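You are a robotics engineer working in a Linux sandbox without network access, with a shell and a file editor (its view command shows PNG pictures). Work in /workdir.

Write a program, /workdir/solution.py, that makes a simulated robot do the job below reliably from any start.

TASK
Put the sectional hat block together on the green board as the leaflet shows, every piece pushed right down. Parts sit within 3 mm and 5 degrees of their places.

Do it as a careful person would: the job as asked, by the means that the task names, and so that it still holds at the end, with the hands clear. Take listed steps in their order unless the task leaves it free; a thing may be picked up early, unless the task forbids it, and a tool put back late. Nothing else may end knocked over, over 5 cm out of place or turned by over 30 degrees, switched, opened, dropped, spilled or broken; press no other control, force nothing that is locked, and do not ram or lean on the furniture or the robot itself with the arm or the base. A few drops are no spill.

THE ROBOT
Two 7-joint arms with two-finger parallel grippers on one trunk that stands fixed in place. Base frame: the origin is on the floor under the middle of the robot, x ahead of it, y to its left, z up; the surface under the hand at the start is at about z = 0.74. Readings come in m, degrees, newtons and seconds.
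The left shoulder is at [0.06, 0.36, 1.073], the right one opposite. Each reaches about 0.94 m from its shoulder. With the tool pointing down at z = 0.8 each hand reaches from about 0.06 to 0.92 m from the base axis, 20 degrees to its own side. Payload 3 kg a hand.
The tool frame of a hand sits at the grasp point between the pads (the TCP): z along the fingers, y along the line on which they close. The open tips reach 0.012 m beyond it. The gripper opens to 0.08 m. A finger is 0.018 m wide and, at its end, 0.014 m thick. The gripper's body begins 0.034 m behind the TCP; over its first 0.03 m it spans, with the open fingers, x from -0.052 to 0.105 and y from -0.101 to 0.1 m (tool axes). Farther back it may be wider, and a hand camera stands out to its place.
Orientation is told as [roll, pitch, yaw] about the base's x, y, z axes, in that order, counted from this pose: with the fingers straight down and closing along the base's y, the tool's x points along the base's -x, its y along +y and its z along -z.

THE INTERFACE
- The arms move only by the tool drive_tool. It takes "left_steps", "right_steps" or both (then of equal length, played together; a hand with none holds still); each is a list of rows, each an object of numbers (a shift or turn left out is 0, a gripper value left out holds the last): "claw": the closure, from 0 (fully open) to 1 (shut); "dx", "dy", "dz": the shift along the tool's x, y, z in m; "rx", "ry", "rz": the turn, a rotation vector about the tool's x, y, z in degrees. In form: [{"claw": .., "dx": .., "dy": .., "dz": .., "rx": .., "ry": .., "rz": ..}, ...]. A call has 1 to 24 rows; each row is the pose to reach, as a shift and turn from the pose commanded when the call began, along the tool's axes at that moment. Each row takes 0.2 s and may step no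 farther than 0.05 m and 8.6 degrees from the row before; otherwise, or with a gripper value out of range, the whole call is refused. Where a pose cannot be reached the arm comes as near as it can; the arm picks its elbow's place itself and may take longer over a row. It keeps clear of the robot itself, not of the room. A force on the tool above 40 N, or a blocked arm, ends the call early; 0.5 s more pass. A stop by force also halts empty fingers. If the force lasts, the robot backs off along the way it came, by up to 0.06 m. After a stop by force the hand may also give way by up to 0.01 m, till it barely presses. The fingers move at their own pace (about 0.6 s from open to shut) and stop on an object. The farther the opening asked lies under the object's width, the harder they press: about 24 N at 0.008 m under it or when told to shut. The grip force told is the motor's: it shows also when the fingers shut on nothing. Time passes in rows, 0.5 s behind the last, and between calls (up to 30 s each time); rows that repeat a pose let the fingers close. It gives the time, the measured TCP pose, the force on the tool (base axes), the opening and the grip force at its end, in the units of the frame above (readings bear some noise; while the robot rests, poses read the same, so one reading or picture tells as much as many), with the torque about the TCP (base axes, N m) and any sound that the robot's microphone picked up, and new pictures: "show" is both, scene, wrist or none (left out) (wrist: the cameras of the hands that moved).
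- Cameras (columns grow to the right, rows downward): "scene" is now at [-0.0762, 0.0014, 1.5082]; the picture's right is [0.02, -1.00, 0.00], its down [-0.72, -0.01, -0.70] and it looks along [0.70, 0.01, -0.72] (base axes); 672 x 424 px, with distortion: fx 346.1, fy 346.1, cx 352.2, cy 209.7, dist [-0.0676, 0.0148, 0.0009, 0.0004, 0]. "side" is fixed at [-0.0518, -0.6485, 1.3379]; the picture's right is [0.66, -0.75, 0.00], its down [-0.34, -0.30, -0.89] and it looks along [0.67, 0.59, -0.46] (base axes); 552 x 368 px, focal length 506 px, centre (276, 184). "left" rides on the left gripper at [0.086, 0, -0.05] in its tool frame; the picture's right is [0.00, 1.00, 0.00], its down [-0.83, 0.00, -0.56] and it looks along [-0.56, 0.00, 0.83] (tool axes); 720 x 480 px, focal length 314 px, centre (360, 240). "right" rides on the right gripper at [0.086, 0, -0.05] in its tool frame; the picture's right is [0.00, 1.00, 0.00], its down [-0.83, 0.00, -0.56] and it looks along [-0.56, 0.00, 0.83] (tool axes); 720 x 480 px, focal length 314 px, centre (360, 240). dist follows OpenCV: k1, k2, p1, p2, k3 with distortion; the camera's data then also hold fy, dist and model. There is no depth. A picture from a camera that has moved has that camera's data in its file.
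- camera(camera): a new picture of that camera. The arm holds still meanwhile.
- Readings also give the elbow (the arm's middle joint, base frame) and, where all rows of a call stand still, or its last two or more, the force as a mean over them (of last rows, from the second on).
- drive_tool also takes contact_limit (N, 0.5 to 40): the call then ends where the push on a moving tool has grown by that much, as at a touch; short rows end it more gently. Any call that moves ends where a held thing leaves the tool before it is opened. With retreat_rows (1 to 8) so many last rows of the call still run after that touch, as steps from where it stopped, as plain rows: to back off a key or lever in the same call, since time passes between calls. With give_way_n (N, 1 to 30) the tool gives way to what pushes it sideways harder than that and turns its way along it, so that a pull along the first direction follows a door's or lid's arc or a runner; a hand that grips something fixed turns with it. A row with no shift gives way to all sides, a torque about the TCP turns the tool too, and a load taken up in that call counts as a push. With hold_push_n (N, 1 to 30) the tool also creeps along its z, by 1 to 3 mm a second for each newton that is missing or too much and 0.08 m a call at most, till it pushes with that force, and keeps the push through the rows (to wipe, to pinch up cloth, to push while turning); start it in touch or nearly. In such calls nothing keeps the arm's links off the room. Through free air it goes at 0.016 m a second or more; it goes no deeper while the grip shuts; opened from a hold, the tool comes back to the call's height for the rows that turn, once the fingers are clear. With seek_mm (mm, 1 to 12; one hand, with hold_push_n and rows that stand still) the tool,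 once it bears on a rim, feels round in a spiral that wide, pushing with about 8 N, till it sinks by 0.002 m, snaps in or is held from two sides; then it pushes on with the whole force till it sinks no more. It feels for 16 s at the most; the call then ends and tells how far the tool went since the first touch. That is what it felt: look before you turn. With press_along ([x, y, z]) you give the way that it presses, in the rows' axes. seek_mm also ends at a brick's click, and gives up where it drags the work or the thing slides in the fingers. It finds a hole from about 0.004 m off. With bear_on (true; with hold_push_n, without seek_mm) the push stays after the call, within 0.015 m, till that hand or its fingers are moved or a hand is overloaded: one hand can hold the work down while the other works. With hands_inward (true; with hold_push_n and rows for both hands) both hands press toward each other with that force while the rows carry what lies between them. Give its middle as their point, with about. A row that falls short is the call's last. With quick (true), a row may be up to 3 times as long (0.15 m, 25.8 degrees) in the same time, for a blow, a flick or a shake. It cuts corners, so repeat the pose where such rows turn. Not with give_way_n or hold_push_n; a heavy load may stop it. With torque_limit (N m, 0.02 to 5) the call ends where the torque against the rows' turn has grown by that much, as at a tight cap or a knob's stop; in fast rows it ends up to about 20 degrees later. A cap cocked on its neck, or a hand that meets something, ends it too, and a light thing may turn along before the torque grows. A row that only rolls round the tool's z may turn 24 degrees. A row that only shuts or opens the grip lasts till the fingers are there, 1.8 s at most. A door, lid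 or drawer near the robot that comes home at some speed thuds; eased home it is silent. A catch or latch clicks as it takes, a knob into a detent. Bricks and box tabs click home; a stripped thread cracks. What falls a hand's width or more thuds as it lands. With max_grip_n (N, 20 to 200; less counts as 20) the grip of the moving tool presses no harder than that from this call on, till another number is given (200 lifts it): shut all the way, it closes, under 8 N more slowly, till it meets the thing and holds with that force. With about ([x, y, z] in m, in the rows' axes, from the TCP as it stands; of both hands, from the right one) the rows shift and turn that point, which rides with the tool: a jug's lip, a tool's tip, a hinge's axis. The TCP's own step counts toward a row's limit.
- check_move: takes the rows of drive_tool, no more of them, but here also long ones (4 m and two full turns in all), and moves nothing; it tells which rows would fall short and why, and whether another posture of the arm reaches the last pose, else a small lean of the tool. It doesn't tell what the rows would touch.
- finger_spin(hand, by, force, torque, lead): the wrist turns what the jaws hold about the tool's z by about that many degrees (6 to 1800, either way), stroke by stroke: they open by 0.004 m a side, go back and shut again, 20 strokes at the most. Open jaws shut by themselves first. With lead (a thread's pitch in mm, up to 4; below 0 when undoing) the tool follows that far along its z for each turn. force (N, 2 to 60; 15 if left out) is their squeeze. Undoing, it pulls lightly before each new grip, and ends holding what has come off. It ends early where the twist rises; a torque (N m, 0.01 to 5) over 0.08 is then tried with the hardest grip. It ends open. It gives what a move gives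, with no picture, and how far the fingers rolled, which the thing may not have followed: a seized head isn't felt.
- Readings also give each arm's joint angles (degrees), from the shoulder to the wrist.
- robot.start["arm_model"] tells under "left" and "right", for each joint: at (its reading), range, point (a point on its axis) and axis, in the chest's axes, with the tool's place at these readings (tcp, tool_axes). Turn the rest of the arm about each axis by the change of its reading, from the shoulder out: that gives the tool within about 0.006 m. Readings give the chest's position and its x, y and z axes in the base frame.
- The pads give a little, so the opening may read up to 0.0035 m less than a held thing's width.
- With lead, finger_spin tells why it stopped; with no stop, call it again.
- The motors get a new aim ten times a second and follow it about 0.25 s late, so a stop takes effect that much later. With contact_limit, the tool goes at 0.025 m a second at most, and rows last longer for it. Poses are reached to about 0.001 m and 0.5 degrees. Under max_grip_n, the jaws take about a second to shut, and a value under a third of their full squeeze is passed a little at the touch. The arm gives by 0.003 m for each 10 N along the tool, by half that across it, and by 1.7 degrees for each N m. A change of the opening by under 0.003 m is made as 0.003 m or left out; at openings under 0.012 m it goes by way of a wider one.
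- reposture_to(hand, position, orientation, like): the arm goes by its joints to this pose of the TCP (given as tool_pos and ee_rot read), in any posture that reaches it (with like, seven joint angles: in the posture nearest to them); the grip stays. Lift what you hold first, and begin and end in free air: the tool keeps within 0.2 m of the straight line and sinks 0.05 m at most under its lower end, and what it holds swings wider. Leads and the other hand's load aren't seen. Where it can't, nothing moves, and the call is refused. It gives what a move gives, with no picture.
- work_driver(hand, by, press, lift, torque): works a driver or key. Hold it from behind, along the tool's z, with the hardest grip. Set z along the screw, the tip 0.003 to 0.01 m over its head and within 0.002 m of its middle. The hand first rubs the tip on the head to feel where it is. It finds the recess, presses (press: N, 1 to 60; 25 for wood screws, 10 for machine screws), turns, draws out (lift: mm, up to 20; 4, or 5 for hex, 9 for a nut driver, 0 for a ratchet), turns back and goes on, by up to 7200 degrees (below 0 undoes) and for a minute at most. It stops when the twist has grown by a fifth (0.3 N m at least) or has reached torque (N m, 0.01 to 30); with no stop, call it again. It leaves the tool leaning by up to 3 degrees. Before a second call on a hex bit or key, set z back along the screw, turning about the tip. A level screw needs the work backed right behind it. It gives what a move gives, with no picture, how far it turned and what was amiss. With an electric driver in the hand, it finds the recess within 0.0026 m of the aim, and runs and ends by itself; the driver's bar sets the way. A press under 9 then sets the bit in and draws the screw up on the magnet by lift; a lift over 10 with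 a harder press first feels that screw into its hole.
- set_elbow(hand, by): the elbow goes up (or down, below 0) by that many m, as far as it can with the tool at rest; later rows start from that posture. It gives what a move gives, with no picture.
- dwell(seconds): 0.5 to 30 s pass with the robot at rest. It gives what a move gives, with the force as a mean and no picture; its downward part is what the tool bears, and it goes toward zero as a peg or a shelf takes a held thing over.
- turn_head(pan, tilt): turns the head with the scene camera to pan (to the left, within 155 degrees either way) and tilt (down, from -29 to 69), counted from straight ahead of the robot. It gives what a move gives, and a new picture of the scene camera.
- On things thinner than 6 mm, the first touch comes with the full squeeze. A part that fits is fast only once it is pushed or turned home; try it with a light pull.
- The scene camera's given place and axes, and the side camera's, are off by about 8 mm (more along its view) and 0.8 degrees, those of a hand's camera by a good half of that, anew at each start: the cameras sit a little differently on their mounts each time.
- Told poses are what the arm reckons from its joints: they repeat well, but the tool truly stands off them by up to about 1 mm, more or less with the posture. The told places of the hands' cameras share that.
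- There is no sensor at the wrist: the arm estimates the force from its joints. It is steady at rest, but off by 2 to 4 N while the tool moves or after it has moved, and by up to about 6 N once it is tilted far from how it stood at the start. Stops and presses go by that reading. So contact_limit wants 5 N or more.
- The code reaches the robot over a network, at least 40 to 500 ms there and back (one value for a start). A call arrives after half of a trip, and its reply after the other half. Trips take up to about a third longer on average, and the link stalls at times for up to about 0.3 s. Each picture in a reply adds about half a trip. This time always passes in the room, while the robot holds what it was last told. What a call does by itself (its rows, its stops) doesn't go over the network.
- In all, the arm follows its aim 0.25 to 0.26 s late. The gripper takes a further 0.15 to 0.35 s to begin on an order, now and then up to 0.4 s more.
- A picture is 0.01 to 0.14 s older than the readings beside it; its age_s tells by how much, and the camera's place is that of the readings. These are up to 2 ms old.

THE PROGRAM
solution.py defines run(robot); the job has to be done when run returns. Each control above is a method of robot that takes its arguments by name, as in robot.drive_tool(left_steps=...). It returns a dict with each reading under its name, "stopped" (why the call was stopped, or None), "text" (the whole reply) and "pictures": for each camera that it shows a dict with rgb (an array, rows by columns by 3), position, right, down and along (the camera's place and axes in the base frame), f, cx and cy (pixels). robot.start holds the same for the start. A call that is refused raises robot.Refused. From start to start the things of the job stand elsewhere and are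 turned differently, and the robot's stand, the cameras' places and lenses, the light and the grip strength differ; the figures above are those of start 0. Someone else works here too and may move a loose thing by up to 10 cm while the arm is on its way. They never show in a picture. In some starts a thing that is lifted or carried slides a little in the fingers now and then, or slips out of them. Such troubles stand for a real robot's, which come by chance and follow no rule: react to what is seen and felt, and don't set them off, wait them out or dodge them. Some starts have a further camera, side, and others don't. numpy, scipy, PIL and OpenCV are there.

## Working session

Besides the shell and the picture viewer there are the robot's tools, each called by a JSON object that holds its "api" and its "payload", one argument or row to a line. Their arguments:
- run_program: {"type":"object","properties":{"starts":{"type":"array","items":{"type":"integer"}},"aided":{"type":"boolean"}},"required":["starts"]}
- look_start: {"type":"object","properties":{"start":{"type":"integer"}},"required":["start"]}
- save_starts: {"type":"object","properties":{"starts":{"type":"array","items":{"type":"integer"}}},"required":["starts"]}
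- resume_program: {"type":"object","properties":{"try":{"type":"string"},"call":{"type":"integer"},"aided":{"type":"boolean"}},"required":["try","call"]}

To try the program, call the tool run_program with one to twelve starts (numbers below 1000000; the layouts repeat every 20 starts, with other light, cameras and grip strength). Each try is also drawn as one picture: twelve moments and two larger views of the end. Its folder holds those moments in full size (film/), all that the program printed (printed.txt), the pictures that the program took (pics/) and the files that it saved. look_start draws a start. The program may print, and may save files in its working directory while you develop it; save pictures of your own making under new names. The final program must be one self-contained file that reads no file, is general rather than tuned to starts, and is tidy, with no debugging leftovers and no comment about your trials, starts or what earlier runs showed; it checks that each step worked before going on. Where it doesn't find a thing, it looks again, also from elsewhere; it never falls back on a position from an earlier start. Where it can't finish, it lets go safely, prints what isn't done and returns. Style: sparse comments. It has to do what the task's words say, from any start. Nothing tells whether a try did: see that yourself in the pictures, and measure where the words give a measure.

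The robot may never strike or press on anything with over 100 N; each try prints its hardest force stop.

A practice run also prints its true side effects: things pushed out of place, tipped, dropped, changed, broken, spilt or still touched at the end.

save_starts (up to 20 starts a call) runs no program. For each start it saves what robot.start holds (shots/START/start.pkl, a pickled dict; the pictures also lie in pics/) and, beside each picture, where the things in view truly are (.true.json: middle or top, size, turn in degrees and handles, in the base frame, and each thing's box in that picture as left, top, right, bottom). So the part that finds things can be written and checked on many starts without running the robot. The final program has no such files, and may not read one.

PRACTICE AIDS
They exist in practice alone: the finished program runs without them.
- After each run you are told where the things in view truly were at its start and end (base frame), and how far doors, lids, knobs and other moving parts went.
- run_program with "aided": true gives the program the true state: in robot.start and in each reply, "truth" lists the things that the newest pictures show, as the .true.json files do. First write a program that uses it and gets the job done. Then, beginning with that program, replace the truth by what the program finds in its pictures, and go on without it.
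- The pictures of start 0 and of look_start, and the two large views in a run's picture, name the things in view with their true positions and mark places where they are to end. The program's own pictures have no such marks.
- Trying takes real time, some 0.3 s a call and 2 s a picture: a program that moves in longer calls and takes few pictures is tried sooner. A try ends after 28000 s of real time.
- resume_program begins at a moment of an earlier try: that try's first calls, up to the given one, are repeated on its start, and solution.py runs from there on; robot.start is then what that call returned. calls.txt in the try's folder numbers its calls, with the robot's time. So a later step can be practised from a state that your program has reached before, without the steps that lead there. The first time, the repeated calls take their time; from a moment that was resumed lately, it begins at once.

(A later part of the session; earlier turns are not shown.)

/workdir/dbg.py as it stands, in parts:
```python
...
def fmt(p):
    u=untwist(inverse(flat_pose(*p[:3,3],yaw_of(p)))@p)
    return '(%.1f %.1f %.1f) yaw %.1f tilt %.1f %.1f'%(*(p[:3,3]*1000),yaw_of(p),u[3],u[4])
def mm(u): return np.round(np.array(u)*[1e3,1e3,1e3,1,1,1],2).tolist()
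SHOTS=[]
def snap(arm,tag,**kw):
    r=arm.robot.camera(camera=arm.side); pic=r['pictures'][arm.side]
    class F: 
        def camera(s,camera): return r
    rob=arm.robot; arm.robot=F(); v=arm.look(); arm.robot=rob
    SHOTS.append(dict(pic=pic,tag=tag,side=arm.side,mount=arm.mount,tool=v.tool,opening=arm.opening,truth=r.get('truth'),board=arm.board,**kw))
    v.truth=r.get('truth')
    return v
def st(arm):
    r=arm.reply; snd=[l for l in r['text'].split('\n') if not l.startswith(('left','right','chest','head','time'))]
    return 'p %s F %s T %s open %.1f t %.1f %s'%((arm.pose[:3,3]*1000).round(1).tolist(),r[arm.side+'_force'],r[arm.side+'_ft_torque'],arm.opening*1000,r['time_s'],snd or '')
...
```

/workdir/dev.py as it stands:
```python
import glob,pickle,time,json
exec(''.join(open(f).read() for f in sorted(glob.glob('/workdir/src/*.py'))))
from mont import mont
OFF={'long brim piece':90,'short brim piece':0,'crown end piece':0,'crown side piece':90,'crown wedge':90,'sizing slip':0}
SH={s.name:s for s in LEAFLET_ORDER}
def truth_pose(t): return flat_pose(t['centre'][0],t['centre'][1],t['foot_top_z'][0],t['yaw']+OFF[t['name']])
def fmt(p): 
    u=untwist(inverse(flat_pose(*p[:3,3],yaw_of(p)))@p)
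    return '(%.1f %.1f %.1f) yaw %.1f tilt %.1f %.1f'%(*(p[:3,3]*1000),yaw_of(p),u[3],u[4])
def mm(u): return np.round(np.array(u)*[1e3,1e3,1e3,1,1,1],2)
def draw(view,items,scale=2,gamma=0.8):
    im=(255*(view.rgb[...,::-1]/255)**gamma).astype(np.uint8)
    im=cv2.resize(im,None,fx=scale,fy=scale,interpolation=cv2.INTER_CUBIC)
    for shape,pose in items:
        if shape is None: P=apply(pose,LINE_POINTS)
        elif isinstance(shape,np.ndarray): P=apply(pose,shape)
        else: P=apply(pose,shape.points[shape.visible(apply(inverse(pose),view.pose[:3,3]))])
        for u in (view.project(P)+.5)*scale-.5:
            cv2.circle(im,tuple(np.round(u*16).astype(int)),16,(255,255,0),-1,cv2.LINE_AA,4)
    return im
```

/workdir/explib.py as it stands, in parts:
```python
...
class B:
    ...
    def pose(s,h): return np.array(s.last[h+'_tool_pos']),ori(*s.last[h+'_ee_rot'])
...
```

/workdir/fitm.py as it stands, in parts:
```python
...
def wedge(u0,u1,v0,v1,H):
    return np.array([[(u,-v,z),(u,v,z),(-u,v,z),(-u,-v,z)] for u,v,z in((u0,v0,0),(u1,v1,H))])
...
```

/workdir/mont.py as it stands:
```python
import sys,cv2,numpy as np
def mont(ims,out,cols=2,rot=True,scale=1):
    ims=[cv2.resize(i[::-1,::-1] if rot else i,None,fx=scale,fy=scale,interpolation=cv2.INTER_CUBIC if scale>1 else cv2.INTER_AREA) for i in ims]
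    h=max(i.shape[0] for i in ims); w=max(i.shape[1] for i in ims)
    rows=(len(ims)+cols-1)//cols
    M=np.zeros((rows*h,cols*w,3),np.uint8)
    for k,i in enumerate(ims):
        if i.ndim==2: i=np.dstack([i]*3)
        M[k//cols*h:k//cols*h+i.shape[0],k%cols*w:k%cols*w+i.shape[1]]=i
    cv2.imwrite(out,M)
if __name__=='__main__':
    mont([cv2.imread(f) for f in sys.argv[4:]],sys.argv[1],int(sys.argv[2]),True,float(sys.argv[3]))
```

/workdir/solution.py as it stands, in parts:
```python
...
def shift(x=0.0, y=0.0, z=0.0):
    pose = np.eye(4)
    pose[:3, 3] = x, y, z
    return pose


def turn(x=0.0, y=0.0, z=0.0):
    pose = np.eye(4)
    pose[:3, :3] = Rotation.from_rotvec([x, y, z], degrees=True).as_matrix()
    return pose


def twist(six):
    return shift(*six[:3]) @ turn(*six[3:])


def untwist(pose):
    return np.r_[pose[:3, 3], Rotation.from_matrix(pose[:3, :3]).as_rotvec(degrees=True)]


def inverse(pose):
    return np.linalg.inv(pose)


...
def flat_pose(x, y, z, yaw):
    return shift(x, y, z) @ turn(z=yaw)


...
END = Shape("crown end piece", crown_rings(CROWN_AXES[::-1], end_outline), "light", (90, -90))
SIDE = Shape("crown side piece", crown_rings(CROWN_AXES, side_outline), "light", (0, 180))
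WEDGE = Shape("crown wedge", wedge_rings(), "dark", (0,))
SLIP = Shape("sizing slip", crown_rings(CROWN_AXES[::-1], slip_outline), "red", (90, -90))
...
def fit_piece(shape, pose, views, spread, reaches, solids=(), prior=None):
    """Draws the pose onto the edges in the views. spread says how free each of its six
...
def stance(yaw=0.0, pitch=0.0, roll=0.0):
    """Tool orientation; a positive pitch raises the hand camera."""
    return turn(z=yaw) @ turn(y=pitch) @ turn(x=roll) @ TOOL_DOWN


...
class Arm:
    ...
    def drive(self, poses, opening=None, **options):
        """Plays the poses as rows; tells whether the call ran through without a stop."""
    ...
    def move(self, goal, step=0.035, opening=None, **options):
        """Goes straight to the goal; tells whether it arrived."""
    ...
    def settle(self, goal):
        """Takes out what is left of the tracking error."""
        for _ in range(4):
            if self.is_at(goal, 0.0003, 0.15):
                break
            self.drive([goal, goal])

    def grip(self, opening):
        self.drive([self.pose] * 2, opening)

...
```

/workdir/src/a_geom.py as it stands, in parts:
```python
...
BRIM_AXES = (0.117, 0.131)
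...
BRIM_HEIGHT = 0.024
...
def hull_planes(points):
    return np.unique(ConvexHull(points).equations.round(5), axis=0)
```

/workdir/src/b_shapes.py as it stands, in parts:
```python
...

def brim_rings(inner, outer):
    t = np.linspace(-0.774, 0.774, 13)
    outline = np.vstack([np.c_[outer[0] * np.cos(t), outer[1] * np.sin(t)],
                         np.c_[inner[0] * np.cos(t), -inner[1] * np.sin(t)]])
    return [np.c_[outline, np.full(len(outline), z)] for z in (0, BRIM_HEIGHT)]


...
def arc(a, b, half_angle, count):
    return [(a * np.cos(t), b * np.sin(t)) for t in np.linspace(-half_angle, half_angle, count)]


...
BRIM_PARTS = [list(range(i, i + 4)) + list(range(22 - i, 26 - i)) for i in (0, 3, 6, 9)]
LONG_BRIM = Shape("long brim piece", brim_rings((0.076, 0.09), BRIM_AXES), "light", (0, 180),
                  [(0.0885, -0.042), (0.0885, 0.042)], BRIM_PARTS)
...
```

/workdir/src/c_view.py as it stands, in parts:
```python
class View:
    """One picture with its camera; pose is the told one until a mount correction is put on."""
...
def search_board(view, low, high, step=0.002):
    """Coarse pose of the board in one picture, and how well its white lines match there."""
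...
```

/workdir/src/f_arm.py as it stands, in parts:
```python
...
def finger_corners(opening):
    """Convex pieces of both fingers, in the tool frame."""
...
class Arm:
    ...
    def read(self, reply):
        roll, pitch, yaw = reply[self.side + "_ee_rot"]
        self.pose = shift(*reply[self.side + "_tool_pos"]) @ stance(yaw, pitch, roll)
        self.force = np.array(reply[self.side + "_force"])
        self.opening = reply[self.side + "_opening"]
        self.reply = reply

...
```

View /workdir/tmp/m.png

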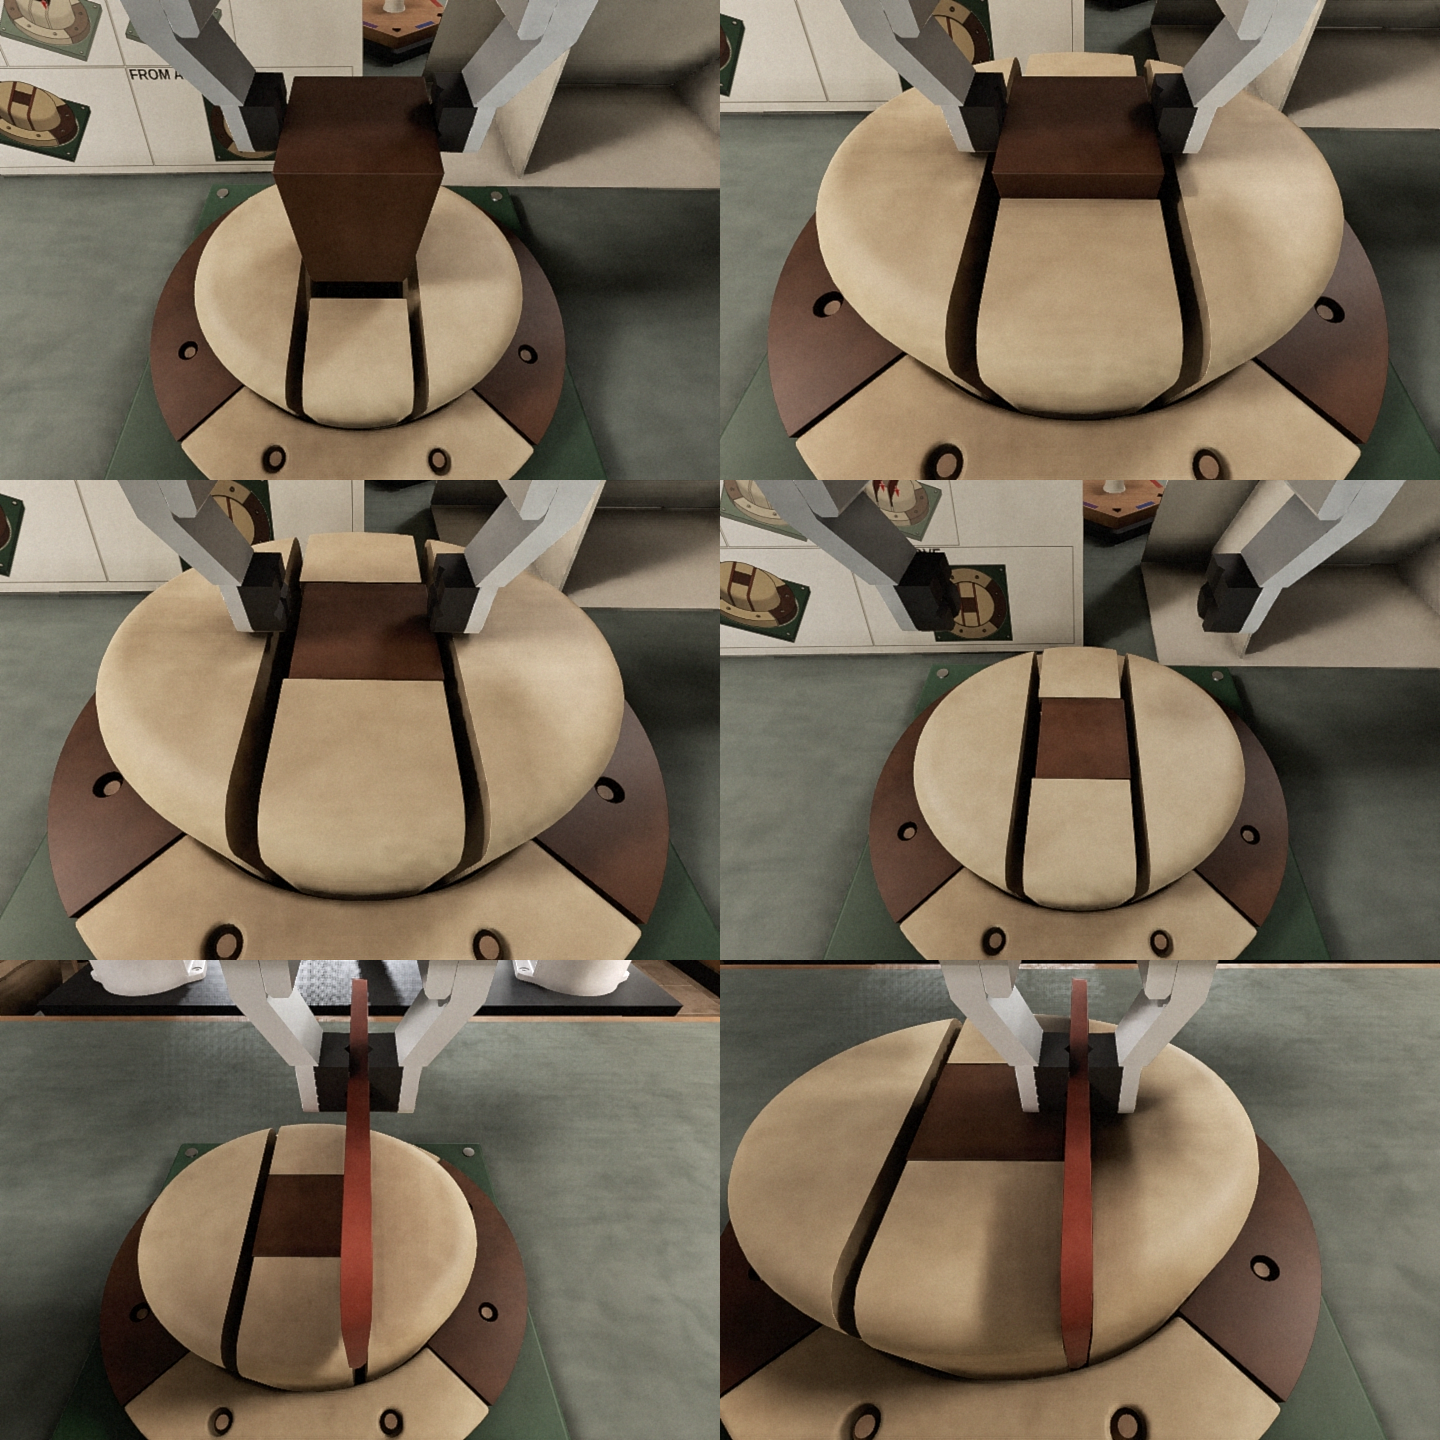

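```bash
cd /workdir && python - <<'EOF'
exec(open('dev.py').read())
S=pickle.load(open('runs/006_start1/shots.pkl','rb'))
for i,s in enumerate(S):
    print(i,s['tag'],[(t['name'][6:10],t['centre'][:2],t['yaw']) for t in s['truth'] if t['name'] in('crown wedge','crown side piece')])
ims=[S[i]['pic']['rgb'][...,::-1] for i in (7,13,14,15)]
mont(ims,'tmp/m.png',2,True,1)
EOF
```

```text
0 pre [('side', [0.639, -0.03], -90.0), ('side', [0.546, -0.03], 90.0), ('wedg', [0.655, -0.348], -108.0)]
1 pre [('side', [0.639, -0.03], -90.0), ('side', [0.546, -0.03], 90.0), ('wedg', [0.655, -0.348], -108.0)]
2 shut [('side', [0.639, -0.03], -90.0), ('side', [0.546, -0.03], 90.0), ('wedg', [0.655, -0.349], -108.0)]
3 hover [('side', [0.639, -0.03], -90.0), ('side', [0.546, -0.03], 90.0), ('wedg', [0.591, -0.03], -90.0)]
4 low [('side', [0.639, -0.03], -90.0), ('side', [0.546, -0.03], 90.0), ('wedg', [0.592, -0.029], -90.0)]
5 loose [('side', [0.639, -0.03], -90.0), ('side', [0.545, -0.031], 90.0), ('wedg', [0.592, -0.032], -90.0)]
6 released [('side', [0.639, -0.03], -90.0), ('side', [0.545, -0.031], 90.0), ('wedg', [0.592, -0.032], -90.0)]
7 pushed [('side', [0.639, -0.03], -90.0), ('side', [0.545, -0.031], 90.0), ('wedg', [0.592, -0.031], -90.0)]
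8 pre [('side', [0.639, -0.03], -90.0), ('side', [0.545, -0.031], 90.0), ('wedg', [0.592, -0.031], -90.0)]
9 pre [('side', [0.639, -0.03], -90.0), ('side', [0.545, -0.031], 90.0), ('wedg', [0.592, -0.031], -90.0)]
10 shut [('side', [0.639, -0.03], -90.0), ('side', [0.545, -0.031], 90.0), ('wedg', [0.592, -0.031], -90.0)]
11 hover [('side', [0.639, -0.03], -90.0), ('side', [0.545, -0.031], 90.0), ('wedg', [0.592, -0.031], -90.0)]
12 low [('side', [0.639, -0.03], -90.0), ('side', [0.545, -0.031], 90.0), ('wedg', [0.592, -0.031], -90.0)]
13 loose [('side', [0.639, -0.03], -90.0), ('side', [0.545, -0.031], 90.0), ('wedg', [0.592, -0.031], -90.0)]
14 released [('side', [0.639, -0.03], -90.0), ('side', [0.545, -0.031], 90.0), ('wedg', [0.592, -0.031], -90.0)]
15 pushed [('side', [0.639, -0.03], -90.0), ('side', [0.545, -0.031], 90.0), ('wedg', [0.592, -0.035], -89.0)]
16 pre [('side', [0.639, -0.03], -90.0), ('side', [0.545, -0.031], 90.0), ('wedg', [0.592, -0.035], -89.0)]
17 pre [('side', [0.639, -0.03], -90.0), ('side', [0.545, -0.031], 90.0), ('wedg', [0.592, -0.035], -89.0)]
18 shut [('side', [0.639, -0.03], -90.0), ('side', [0.545, -0.031], 90.0), ('wedg', [0.592, -0.035], -89.0)]
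19 hover [('side', [0.639, -0.03], -90.0), ('side', [0.545, -0.031], 90.0), ('wedg', [0.592, -0.035], -89.0)]
```

View /workdir/tmp/m.png

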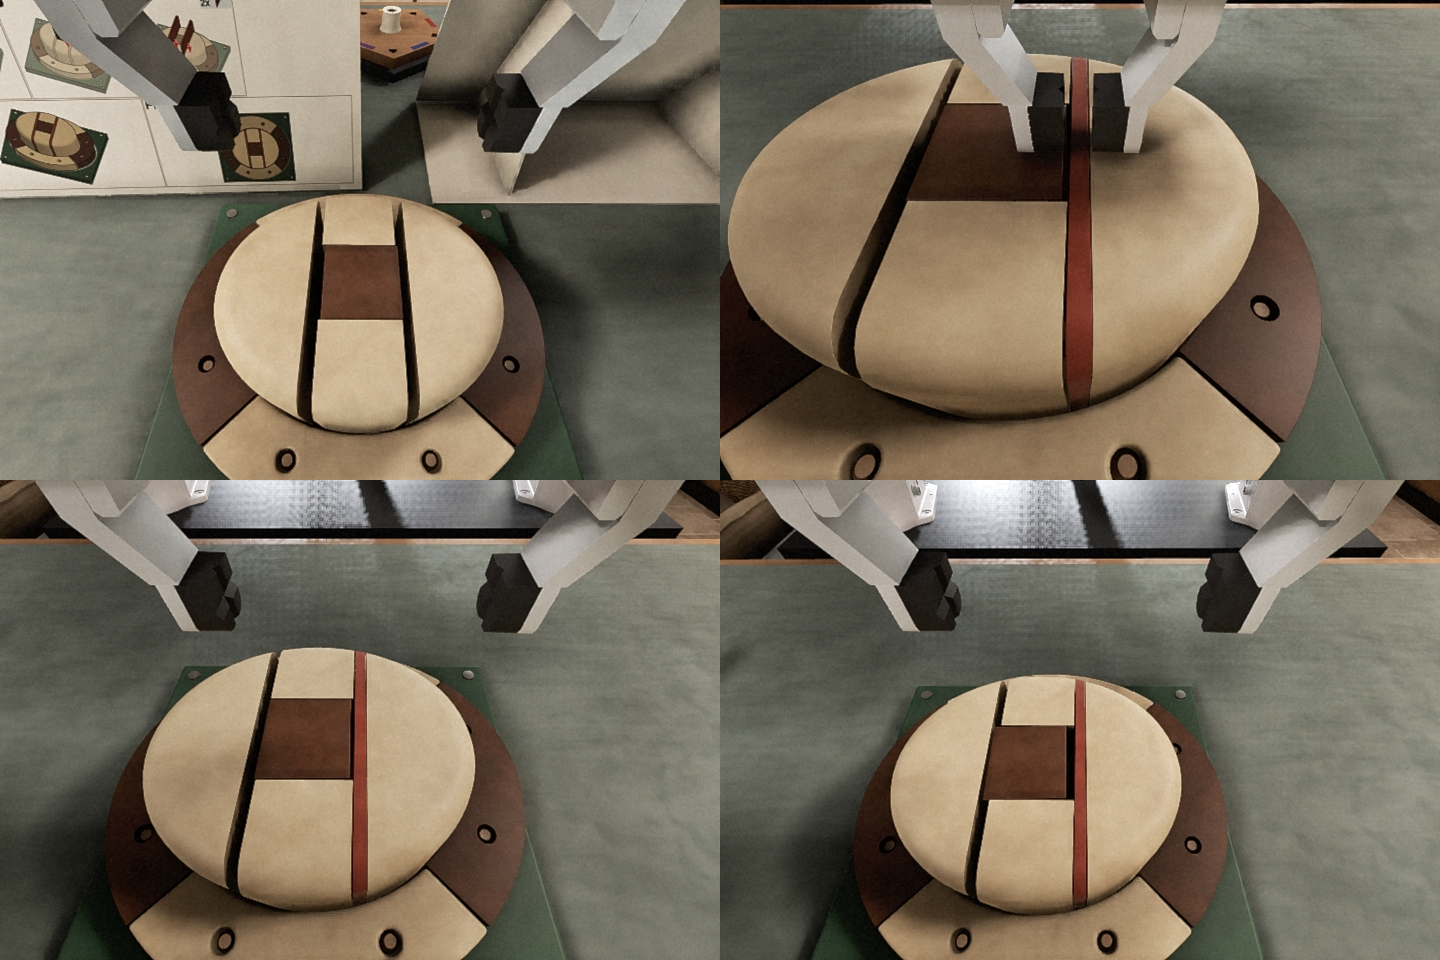

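```bash
cd /workdir
grep -n camera runs/006_start1/calls.txt | tail -8; cat > exp4.py <<'EOF'
def run(robot):
    try: run2(robot)
    finally: pickle.dump(SHOTS,open('shots.pkl','wb'))
def tr(v,name): return [(t['centre'][:2],t['yaw'],t['tilt']) for t in v.truth if t['name']==name]
def run2(robot):
    R=Arm(robot,'right');arm=R
    R.mount=twist([-.00012,.00291,-.00305,-.2,-.19,-.03]);B=R.board=flat_pose(.5925,-.030,.7577,-.4)
    others=[(pl,B@turn(z=s)@shift(sh.radius)) for sh in (END,SIDE) for s in sh.seats for pl in sh.solids]
    def measure():
        arm.move(B@shift(0,0,.075+.012+.04)@stance(0),opening=.08)
        v=snap(arm,'w')
        p,su=fit_piece(WEDGE,B,[v],[.001,.005,.0003,.1,.1,3],(.006,.004,.002,.001),others)
        print('   wedge',mm(untwist(inverse(B)@p)),round(su,2),tr(v,'crown wedge'))
        return p
    arm.move(shift(z=.02)@arm.pose)
    p=measure()
    for dy,depth in ((.004,.002),(-.003,.002),(.002,.002),(-.004,.001),(.004,.001),(-.002,.003),(.002,.003),(-.001,.002),(.001,.002),(-.005,.0005),(.005,.0005)):
        top=p@shift(0,0,.075+.012+.0006)@stance(0)
        arm.move(shift(z=.012)@top,opening=.013);arm.grip(.013);arm.settle(shift(z=.012)@top)
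        rows=[shift(z=z)@top for z in np.linspace(.008,-depth,5)]+[shift(z=-depth)@top]+[shift(0,y,-depth)@top for y in np.linspace(0,dy,5)]+[shift(0,dy,-depth)@top]*2
        arm.drive(rows);print('drag',dy,depth,st(arm)[:100])
        arm.move(shift(z=.015)@arm.pose,step=.005)
        p=measure()
EOF
cat src/*.py dbg.py exp4.py > solution.py
```

```text
464:464 688.3 s camera
466:466 690.3 s camera
469:469 693.8 s camera
476:476 705.5 s camera
480:480 713.9 s camera
482:482 716.0 s camera
490:490 725.7 s camera
498:498 737.6 s camera
```

{"api": "resume_program", "payload": {
  "try": "006_start1",
  "call": 476,
  "aided": true
}}

```text
start 1: the program ran to its end; ended at 873 s after 114 calls; force stops 0; side effects: none; picture: runs/007_start1/film.png
truly, at the start (base frame, m): long brim piece middle [0.59, 0.17, 0.752], turned 0.0 degrees; short brim piece middle [0.59, 0.25, 0.752], turned 90.0 degrees; crown end piece middle [0.543, -0.234, 0.777], turned -88.0 degrees; crown side piece middle [0.66, -0.253, 0.777], turned 83.0 degrees; sizing slip middle [0.521, -0.413, 0.782], turned -87.0 degrees; long brim piece middle [0.574, 0.333, 0.752], turned 1.0 degrees; short brim piece middle [0.621, 0.436, 0.752], turned 86.0 degrees; crown end piece middle [0.52, -0.329, 0.777], turned -104.0 degrees; crown side piece middle [0.62, -0.514, 0.777], turned 73.0 degrees; sizing slip middle [0.522, -0.449, 0.782], turned -87.0 degrees; crown wedge middle [0.655, -0.348, 0.777], turned -108.0 degrees; slip holder middle [0.522, -0.43, 0.751], turned -87.0 degrees; leaflet middle [0.832, 0.18, 0.873], turned -89.0 degrees
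truly, at the end (base frame, m): long brim piece middle [0.507, -0.03, 0.77], turned 90.0 degrees; short brim piece middle [0.592, -0.127, 0.77], turned -90.0 degrees; crown end piece middle [0.592, 0.029, 0.795], turned 90.0 degrees; crown side piece middle [0.639, -0.03, 0.795], turned -90.0 degrees; sizing slip middle [0.591, -0.003, 0.796], turned 90.0 degrees; long brim piece middle [0.677, -0.03, 0.77], turned -90.0 degrees; short brim piece middle [0.592, 0.067, 0.77], turned 90.0 degrees; crown end piece middle [0.591, -0.089, 0.795], turned -90.0 degrees; crown side piece middle [0.545, -0.031, 0.795], turned 90.0 degrees; sizing slip middle [0.522, -0.449, 0.782], turned -87.0 degrees; crown wedge middle [0.593, -0.037, 0.795], turned -90.0 degrees; yellow felt flower middle [0.505, 0.53, 0.746], turned -67.0 degrees; leaflet middle [0.837, 0.18, 0.873], turned -88.0 degrees; blue felt flower middle [0.59, 0.53, 0.746], turned -21.0 degrees; red felt flower middle [0.505, 0.615, 0.746], turned -90.0 degrees; leaflet middle [0.826, -0.32, 0.873], turned 90.0 degrees
   wedge [-0.38, 0.59, 0.07, 0.0, -0.02, -0.18] 0.59 [([0.592, -0.035], -89.0, 0)]
drag 0.004 0.002 p [593.1, -26.2, 845.3] F [-0.9, -2.2, 5.4] T [0.06, 0.2, -0.09] open 12.6 t 724.6 ['stops so far: 1
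   wedge [-0.4, 0.13, 0.06, 0.0, -0.02, -0.24] 0.65 [([0.593, -0.034], -89.0, 0)]
drag -0.003 0.002 p [592.1, -31.3, 845.5] F [-0.4, 2.5, 3.2] T [-0.02, 0.1, 0.06] open 13.3 t 739.1 ['stops so far: 1,
   wedge [-0.65, 0.09, 0.04, 0.0, -0.03, -0.19] 0.65 [([0.593, -0.036], -89.0, 0)]
drag 0.002 0.002 p [592.2, -29.0, 845.5] F [-3.1, -2.3, 8.5] T [-0.05, 0.04, 0.09] open 13.3 t 753.4 ['stops so far: 
   wedge [-0.31, 0.26, 0.08, 0.0, -0.02, -0.14] 0.63 [([0.593, -0.036], -89.0, 0)]
drag -0.004 0.001 p [591.6, -33.1, 845.3] F [0.4, -0.6, 2.6] T [0.12, 0.08, 0.1] open 12.6 t 767.8 ['stops so far: 1, 
   wedge [-0.32, 0.18, 0.06, 0.0, -0.02, -0.15] 0.6 [([0.593, -0.037], -90.0, 0)]
drag 0.004 0.001 p [592.4, -27.3, 846.2] F [-1.9, -2.4, 4.0] T [0.03, -0.05, -0.13] open 13.3 t 782.1 ['stops so far:
   wedge [-0.19, 0.17, 0.07, 0.0, -0.02, -0.22] 0.6 [([0.593, -0.036], -90.0, 0)]
drag -0.002 0.003 p [592.6, -29.7, 845.5] F [0.4, 1.4, 6.2] T [0.18, 0.1, -0.12] open 12.9 t 796.5 ['stops so far: 1, 
   wedge [-0.17, 0.23, 0.07, 0.0, -0.02, -0.16] 0.6 [([0.593, -0.037], -90.0, 0)]
drag 0.002 0.003 p [592.4, -30.0, 845.5] F [-2.8, -3.4, 8.0] T [-0.07, 0.21, 0.08] open 13.3 t 810.8 ['stops so far: 
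   wedge [-0.33, 0.08, 0.03, 0.0, -0.02, -0.31] 0.57 [([0.593, -0.037], -90.0, 0)]
drag -0.001 0.002 p [592.3, -29.9, 845.3] F [-0.3, 1.1, 4.4] T [0.07, 0.01, -0.07] open 12.9 t 825.2 ['stops so far: 1
   wedge [-0.36, 0.04, 0.03, 0.0, -0.02, -0.17] 0.59 [([0.593, -0.037], -90.0, 0)]
drag 0.001 0.002 p [591.8, -29.2, 845.4] F [-1.4, -4.1, 6.1] T [0.19, 0.14, -0.12] open 12.9 t 839.8 ['stops so far: 
   wedge [-0.35, 0.33, 0.05, 0.0, -0.02, -0.26] 0.6 [([0.593, -0.037], -90.0, 0)]
drag -0.005 0.0005 p [591.4, -34.7, 845.3] F [-1.2, 0.1, 2.1] T [0.19, -0.06, 0.08] open 13.3 t 854.4 ['stops so far: 1
   wedge [-0.65, 0.04, 0.03, 0.0, -0.02, -0.17] 0.57 [([0.593, -0.037], -90.0, 0)]
drag 0.005 0.0005 p [592.0, -24.8, 846.9] F [-1.3, -1.0, 4.2] T [-0.14, -0.05, -0.1] open 13.3 t 868.7 ['stops so far:
   wedge [-0.29, 1.34, 0.04, 0.0, -0.02, -0.19] 0.59 [([0.593, -0.037], -90.0, 0)]
```

```bash
cd /workdir
cat > exp5.py <<'EOF'
def run(robot):
    try: run2(robot)
    finally: pickle.dump(SHOTS,open('shots.pkl','wb'))
def tr(v,*names): return [(t['name'][6:10],t['centre'],t['yaw'],t['tilt']) for t in v.truth if t['name'] in names]
def run2(robot):
    R=Arm(robot,'right');arm=R
    R.mount=twist([-.00012,.00291,-.00305,-.2,-.19,-.03]);B=R.board=flat_pose(.5925,-.030,.7577,-.4)
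    shape=SLIP;seat=B@turn(z=-90);goal=seat@shift(shape.radius)
    held=inverse(shift(0,0,.075+.012-.014)@stance(90))
    v=snap(arm,'hover')
    p3,su=fit_piece(shape,v.tool@held,[v],[.0003,.003,.001,3,.1,.1],(.004,.002,.001,.001));print('hover free',mm(untwist(inverse(v.tool@held)@p3)),su)
    held=inverse(v.tool)@p3
    def at(u,z,a): return seat@shift(u/1e3,0,z/1e3)@turn(y=-a)@shift(.003)@inverse(held)
    arm.move(at(30.5,82,25));arm.settle(at(30.5,82,25));v=snap(arm,'tilt');print(tr(v,'crown wedge'))
    way=np.array([(30.5,78,25),(30.5,74.3,25),(27,72.8,25),(23.6,71.3,25),(23.2,70.5,18),(23,69.5,12),(23,68,6),(23.2,66,0),(23.5,62,0)])
    t=np.arange(0,len(way)-1+.01,.5);rows=[at(*[np.interp(k,range(len(way)),way[:,j]) for j in range(3)]) for k in t]
    ok=arm.drive(rows,contact_limit=20);print('entered',ok,fmt(inverse(seat)@arm.pose@held),st(arm));v=snap(arm,'in');print(tr(v,'crown wedge','sizing slip'))
    if ok:
        ok=arm.move(at(23.5,15.2,0),step=.004,contact_limit=25);print('down',ok,fmt(inverse(seat)@arm.pose@held),st(arm));v=snap(arm,'down');print(tr(v,'crown wedge','sizing slip'))
        arm.grip(.009);v=snap(arm,'loose');print(tr(v,'crown wedge','sizing slip'))
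        arm.move(shift(z=.04)@arm.pose,step=.01);v=snap(arm,'up');print(tr(v,'crown wedge','sizing slip','crown side piece','crown end piece'))
EOF
cat src/*.py dbg.py exp5.py > solution.py
```

```text
(no output)
```

{"api": "resume_program", "payload": {
  "try": "006_start1",
  "call": 498,
  "aided": true
}}

```text
start 1: the program ran to its end; ended at 758 s after 15 calls; force stops 0; side effects: none; picture: runs/008_start1/film.png
truly, at the start (base frame, m): long brim piece middle [0.59, 0.17, 0.752], turned 0.0 degrees; short brim piece middle [0.59, 0.25, 0.752], turned 90.0 degrees; crown end piece middle [0.543, -0.234, 0.777], turned -88.0 degrees; crown side piece middle [0.66, -0.253, 0.777], turned 83.0 degrees; sizing slip middle [0.521, -0.413, 0.782], turned -87.0 degrees; long brim piece middle [0.574, 0.333, 0.752], turned 1.0 degrees; short brim piece middle [0.621, 0.436, 0.752], turned 86.0 degrees; crown end piece middle [0.52, -0.329, 0.777], turned -104.0 degrees; crown side piece middle [0.62, -0.514, 0.777], turned 73.0 degrees; sizing slip middle [0.522, -0.449, 0.782], turned -87.0 degrees; crown wedge middle [0.655, -0.348, 0.777], turned -108.0 degrees; slip holder middle [0.522, -0.43, 0.751], turned -87.0 degrees; leaflet middle [0.832, 0.18, 0.873], turned -89.0 degrees
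truly, at the end (base frame, m): long brim piece middle [0.507, -0.03, 0.77], turned 90.0 degrees; short brim piece middle [0.592, -0.127, 0.77], turned -90.0 degrees; crown end piece middle [0.593, 0.029, 0.795], turned 90.0 degrees; crown side piece middle [0.639, -0.03, 0.795], turned -90.0 degrees; sizing slip middle [0.592, -0.004, 0.795], turned 90.0 degrees; long brim piece middle [0.677, -0.03, 0.77], turned -90.0 degrees; short brim piece middle [0.592, 0.067, 0.77], turned 90.0 degrees; crown end piece middle [0.592, -0.089, 0.795], turned -90.0 degrees; crown side piece middle [0.545, -0.03, 0.795], turned 90.0 degrees; sizing slip middle [0.59, -0.056, 0.795], turned -90.0 degrees; crown wedge middle [0.592, -0.03, 0.796], turned -90.0 degrees; yellow felt flower middle [0.505, 0.53, 0.746], turned -67.0 degrees; leaflet middle [0.837, 0.18, 0.873], turned -88.0 degrees; blue felt flower middle [0.59, 0.53, 0.746], turned -21.0 degrees; red felt flower middle [0.505, 0.615, 0.746], turned -90.0 degrees; leaflet middle [0.826, -0.32, 0.873], turned 90.0 degrees
hover free [-0.09, 0.09, -0.5, 0.05, -0.02, -0.16] 0.8878943016629954
[('wedg', [0.592, -0.035, 0.795], -89.0, 0)]
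entered True (26.6 0.1 61.6) yaw -0.1 tilt 0.1 -0.0 p [592.3, -56.7, 892.8] F [-0.3, 1.8, -0.5] T [-0.17, -0.03, -0.08] open 5.6 t 749.2 ['stops so far: 1, the hardest at 47 N']
[(' sli', [0.592, -0.004, 0.795], 90.0, 0), (' sli', [0.591, -0.057, 0.858], -90.0, 0), ('wedg', [0.592, -0.03, 0.796], -90.0, 0)]
down True (26.3 0.4 15.7) yaw -0.1 tilt 0.1 -0.0 p [592.6, -56.4, 846.9] F [0.3, -0.2, -0.1] T [0.06, -0.03, 0.05] open 5.6 t 753.1 ['stops so far: 1, the hardest at 47 N']
[(' sli', [0.592, -0.004, 0.795], 90.0, 0), (' sli', [0.592, -0.056, 0.811], -90.0, 0), ('wedg', [0.592, -0.03, 0.796], -90.0, 0)]
[(' sli', [0.592, -0.004, 0.795], 90.0, 0), (' sli', [0.59, -0.056, 0.795], -90.0, 0), ('wedg', [0.592, -0.03, 0.796], -90.0, 0)]
[('end ', [0.593, 0.029, 0.795], 90.0, 0), ('side', [0.639, -0.03, 0.795], -90.0, 0), (' sli', [0.592, -0.004, 0.795], 90.0, 0), ('end ', [0.592, -0.089, 0.795], -90.0, 0), ('side', [0.545, -0.03, 0.795], 90.0, 0), (' sli', [0.59, -0.056, 0.795], -90.0, 0), ('wedg', [0.592, -0.03, 0.796], -90.0, 0)]
```

```bash
cd /workdir
df -h /workdir | tail -1; python - <<'EOF'
exec(open('dev.py').read())
names=set()
for s in range(20):
    st=pickle.load(open(f'shots/{s}/start.pkl','rb'))
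    _,b=search_board(View(st['pictures']['scene']),(.35,-.4),(.9,.4))
    bx=round((b[0,3]-.59)/.05)*.05+.592; by=round((b[1,3]+.03)/.05)*.05-.03
    T={}
    for f in glob.glob(f'shots/{s}/pics/*.true.json'):
        j=json.load(open(f)); j=j if isinstance(j,list) else j.get('things',j)
        for t in j: T[(t['name'],tuple(t.get('centre',t.get('top'))))]=t
    out=[]
    for (n,c),t in sorted(T.items()):
        names.add(n)
        if n in SH or 'stud' in n or 'felt' in n or 'holder' in n: continue
        out.append('%s(%.0f,%.0f,%.0f y%.0f %s)'%(n[:7],(c[0]-bx)*1e3,(c[1]-by)*1e3,c[2]*1e3,t.get('yaw',0),np.round(np.array(t['size'])*1e3).astype(int).tolist() if s<1 else ''))
    mb=max(c[1] for (n,c) in T if 'brim' in n)-by
    print(s,round(bx,2),round(by,2),'lastbrim %.0f'%(mb*1e3),'slipyaw',[t['yaw'] for (n,c),t in T.items() if n=='sizing slip'],*out)
print(names)
EOF
```

```text
/dev/vda        252G  1.9G   80G   3% /
0 0.69 0.02 lastbrim 450 slipyaw [-90.0, -90.0] leaflet(246,189,873 y-89 [420, 193, 265])
1 0.59 -0.03 lastbrim 466 slipyaw [-87.0, -87.0] leaflet(240,210,873 y-89 )
2 0.69 -0.13 lastbrim 454 slipyaw [-111.0, -111.0] leaflet(191,215,873 y-90 )
3 0.69 0.02 lastbrim 449 slipyaw [-67.0, -67.0] leaflet(233,188,873 y-85 )
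4 0.64 -0.03 lastbrim 461 slipyaw [-114.0, -114.0] leaflet(184,-290,873 y90 ) leaflet(193,200,873 y-86 )
5 0.59 -0.08 lastbrim 451 slipyaw [-104.0, -104.0] leaflet(234,-290,873 y90 ) leaflet(239,187,873 y-89 )
6 0.64 0.07 lastbrim 395 slipyaw [-95.0, -95.0] leaflet(234,-290,873 y90 ) leaflet(239,208,873 y-86 )
7 0.69 0.02 lastbrim 461 slipyaw [-61.0, -61.0] leaflet(234,-290,873 y90 ) leaflet(241,169,873 y-86 )
8 0.59 0.02 lastbrim 469 slipyaw [-90.0, -90.0] leaflet(234,-290,873 y90 ) leaflet(256,164,873 y-90 )
9 0.69 0.07 lastbrim 453 slipyaw [-66.0, -66.0] leaflet(246,199,873 y-86 )
10 0.59 -0.13 lastbrim 464 slipyaw [-68.0, -68.0]
11 0.69 -0.03 lastbrim 444 slipyaw [-82.0, -82.0]
12 0.69 0.02 lastbrim 470 slipyaw [-73.0, -73.0]
13 0.69 0.02 lastbrim 458 slipyaw [-117.0, -117.0] leaflet(244,194,873 y-88 )
14 0.59 -0.08 lastbrim 461 slipyaw [-101.0, -101.0] leaflet(234,-290,873 y90 ) leaflet(255,159,873 y-91 )
15 0.74 0.02 lastbrim 458 slipyaw [-67.0, -67.0] leaflet(249,197,873 y-93 )
16 0.59 -0.08 lastbrim 469 slipyaw [-88.0, -88.0] leaflet(234,-290,873 y90 ) leaflet(234,202,873 y-88 )
17 0.69 -0.03 lastbrim 455 slipyaw [-90.0, -90.0]
18 0.64 0.02 lastbrim 465 slipyaw [-62.0, -62.0] leaflet(234,-290,873 y90 ) leaflet(245,194,873 y-87 )
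19 0.69 -0.08 lastbrim 462 slipyaw [-82.0, -82.0]
{'crown side piece', 'long brim piece', 'short brim piece', 'slip holder', 'sizing slip', 'crown end piece', 'crown wedge', 'leaflet'}
```

```bash
cd /workdir && python - <<'EOF'
import re
s=open('src/b_shapes.py').read()
s=s.replace('''def brim_rings(inner, outer):
    t = np.linspace(-0.774, 0.774, 13)
    outline = np.vstack([np.c_[outer[0] * np.cos(t), outer[1] * np.sin(t)],
                         np.c_[inner[0] * np.cos(t), -inner[1] * np.sin(t)]])
    return [np.c_[outline, np.full(len(outline), z)] for z in (0, BRIM_HEIGHT)]
''','''def brim_rings(inner, outer, bevel=0.0):
    levels = [(0, bevel), (bevel, 0), (BRIM_HEIGHT - bevel, 0), (BRIM_HEIGHT, bevel)][::1 if bevel else 3]
    return [[(x, y, z) for x, y in arc(outer[0] - inset, outer[1] - inset, 0.774 - 10 * inset, 13)
             + arc(inner[0] + inset, inner[1] + inset, 0.774 - 10 * inset, 13)[::-1]] for z, inset in levels]
''')
s=s.replace('brim_rings((0.076, 0.09), BRIM_AXES)','brim_rings((0.076, 0.09), BRIM_AXES, 0.001)')
open('src/b_shapes.py','w').write(s)
EOF
cat > t4.py <<'EOF'
exec(open('dev.py').read())
S=pickle.load(open('runs/004_start1/shots.pkl','rb'))
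ims=[]
for s in S:
    if s['tag']=='hover' and 'brim' in s['shape']:
        v=View(s['pic'],s['mount'])
        for corners in finger_corners(s['opening']):
            v.solids.append((hull_planes(corners + 0.0015 * np.sign(corners - corners.mean(0))), s['tool']))
        sh=SH[s['shape']]
        p,su=fit_piece(sh,s['pose'],[v],[.003,.003,.003,3,3,3],(.004,.002,.001,.001))
        print(s['shape'],mm(untwist(inverse(s['pose'])@p)),su)
        ims.append(draw(v,[(sh,p)],1))
mont(ims,'tmp/m.png',2,True,1)
EOF
python t4.py
```

```text
long brim piece [ 0.2   0.16 -0.65  0.24 -0.79 -0.3 ] 0.7446211353952368
long brim piece [-0.03 -0.11 -0.11 -0.01  0.12 -0.12] 0.7212748200806142
short brim piece [ 0.77 -0.04 -0.37  0.01 -0.07 -0.01] 0.7580691460465027
short brim piece [ 0.42  0.16 -0.08  0.13 -0.45  0.03] 0.7646008145129619
```

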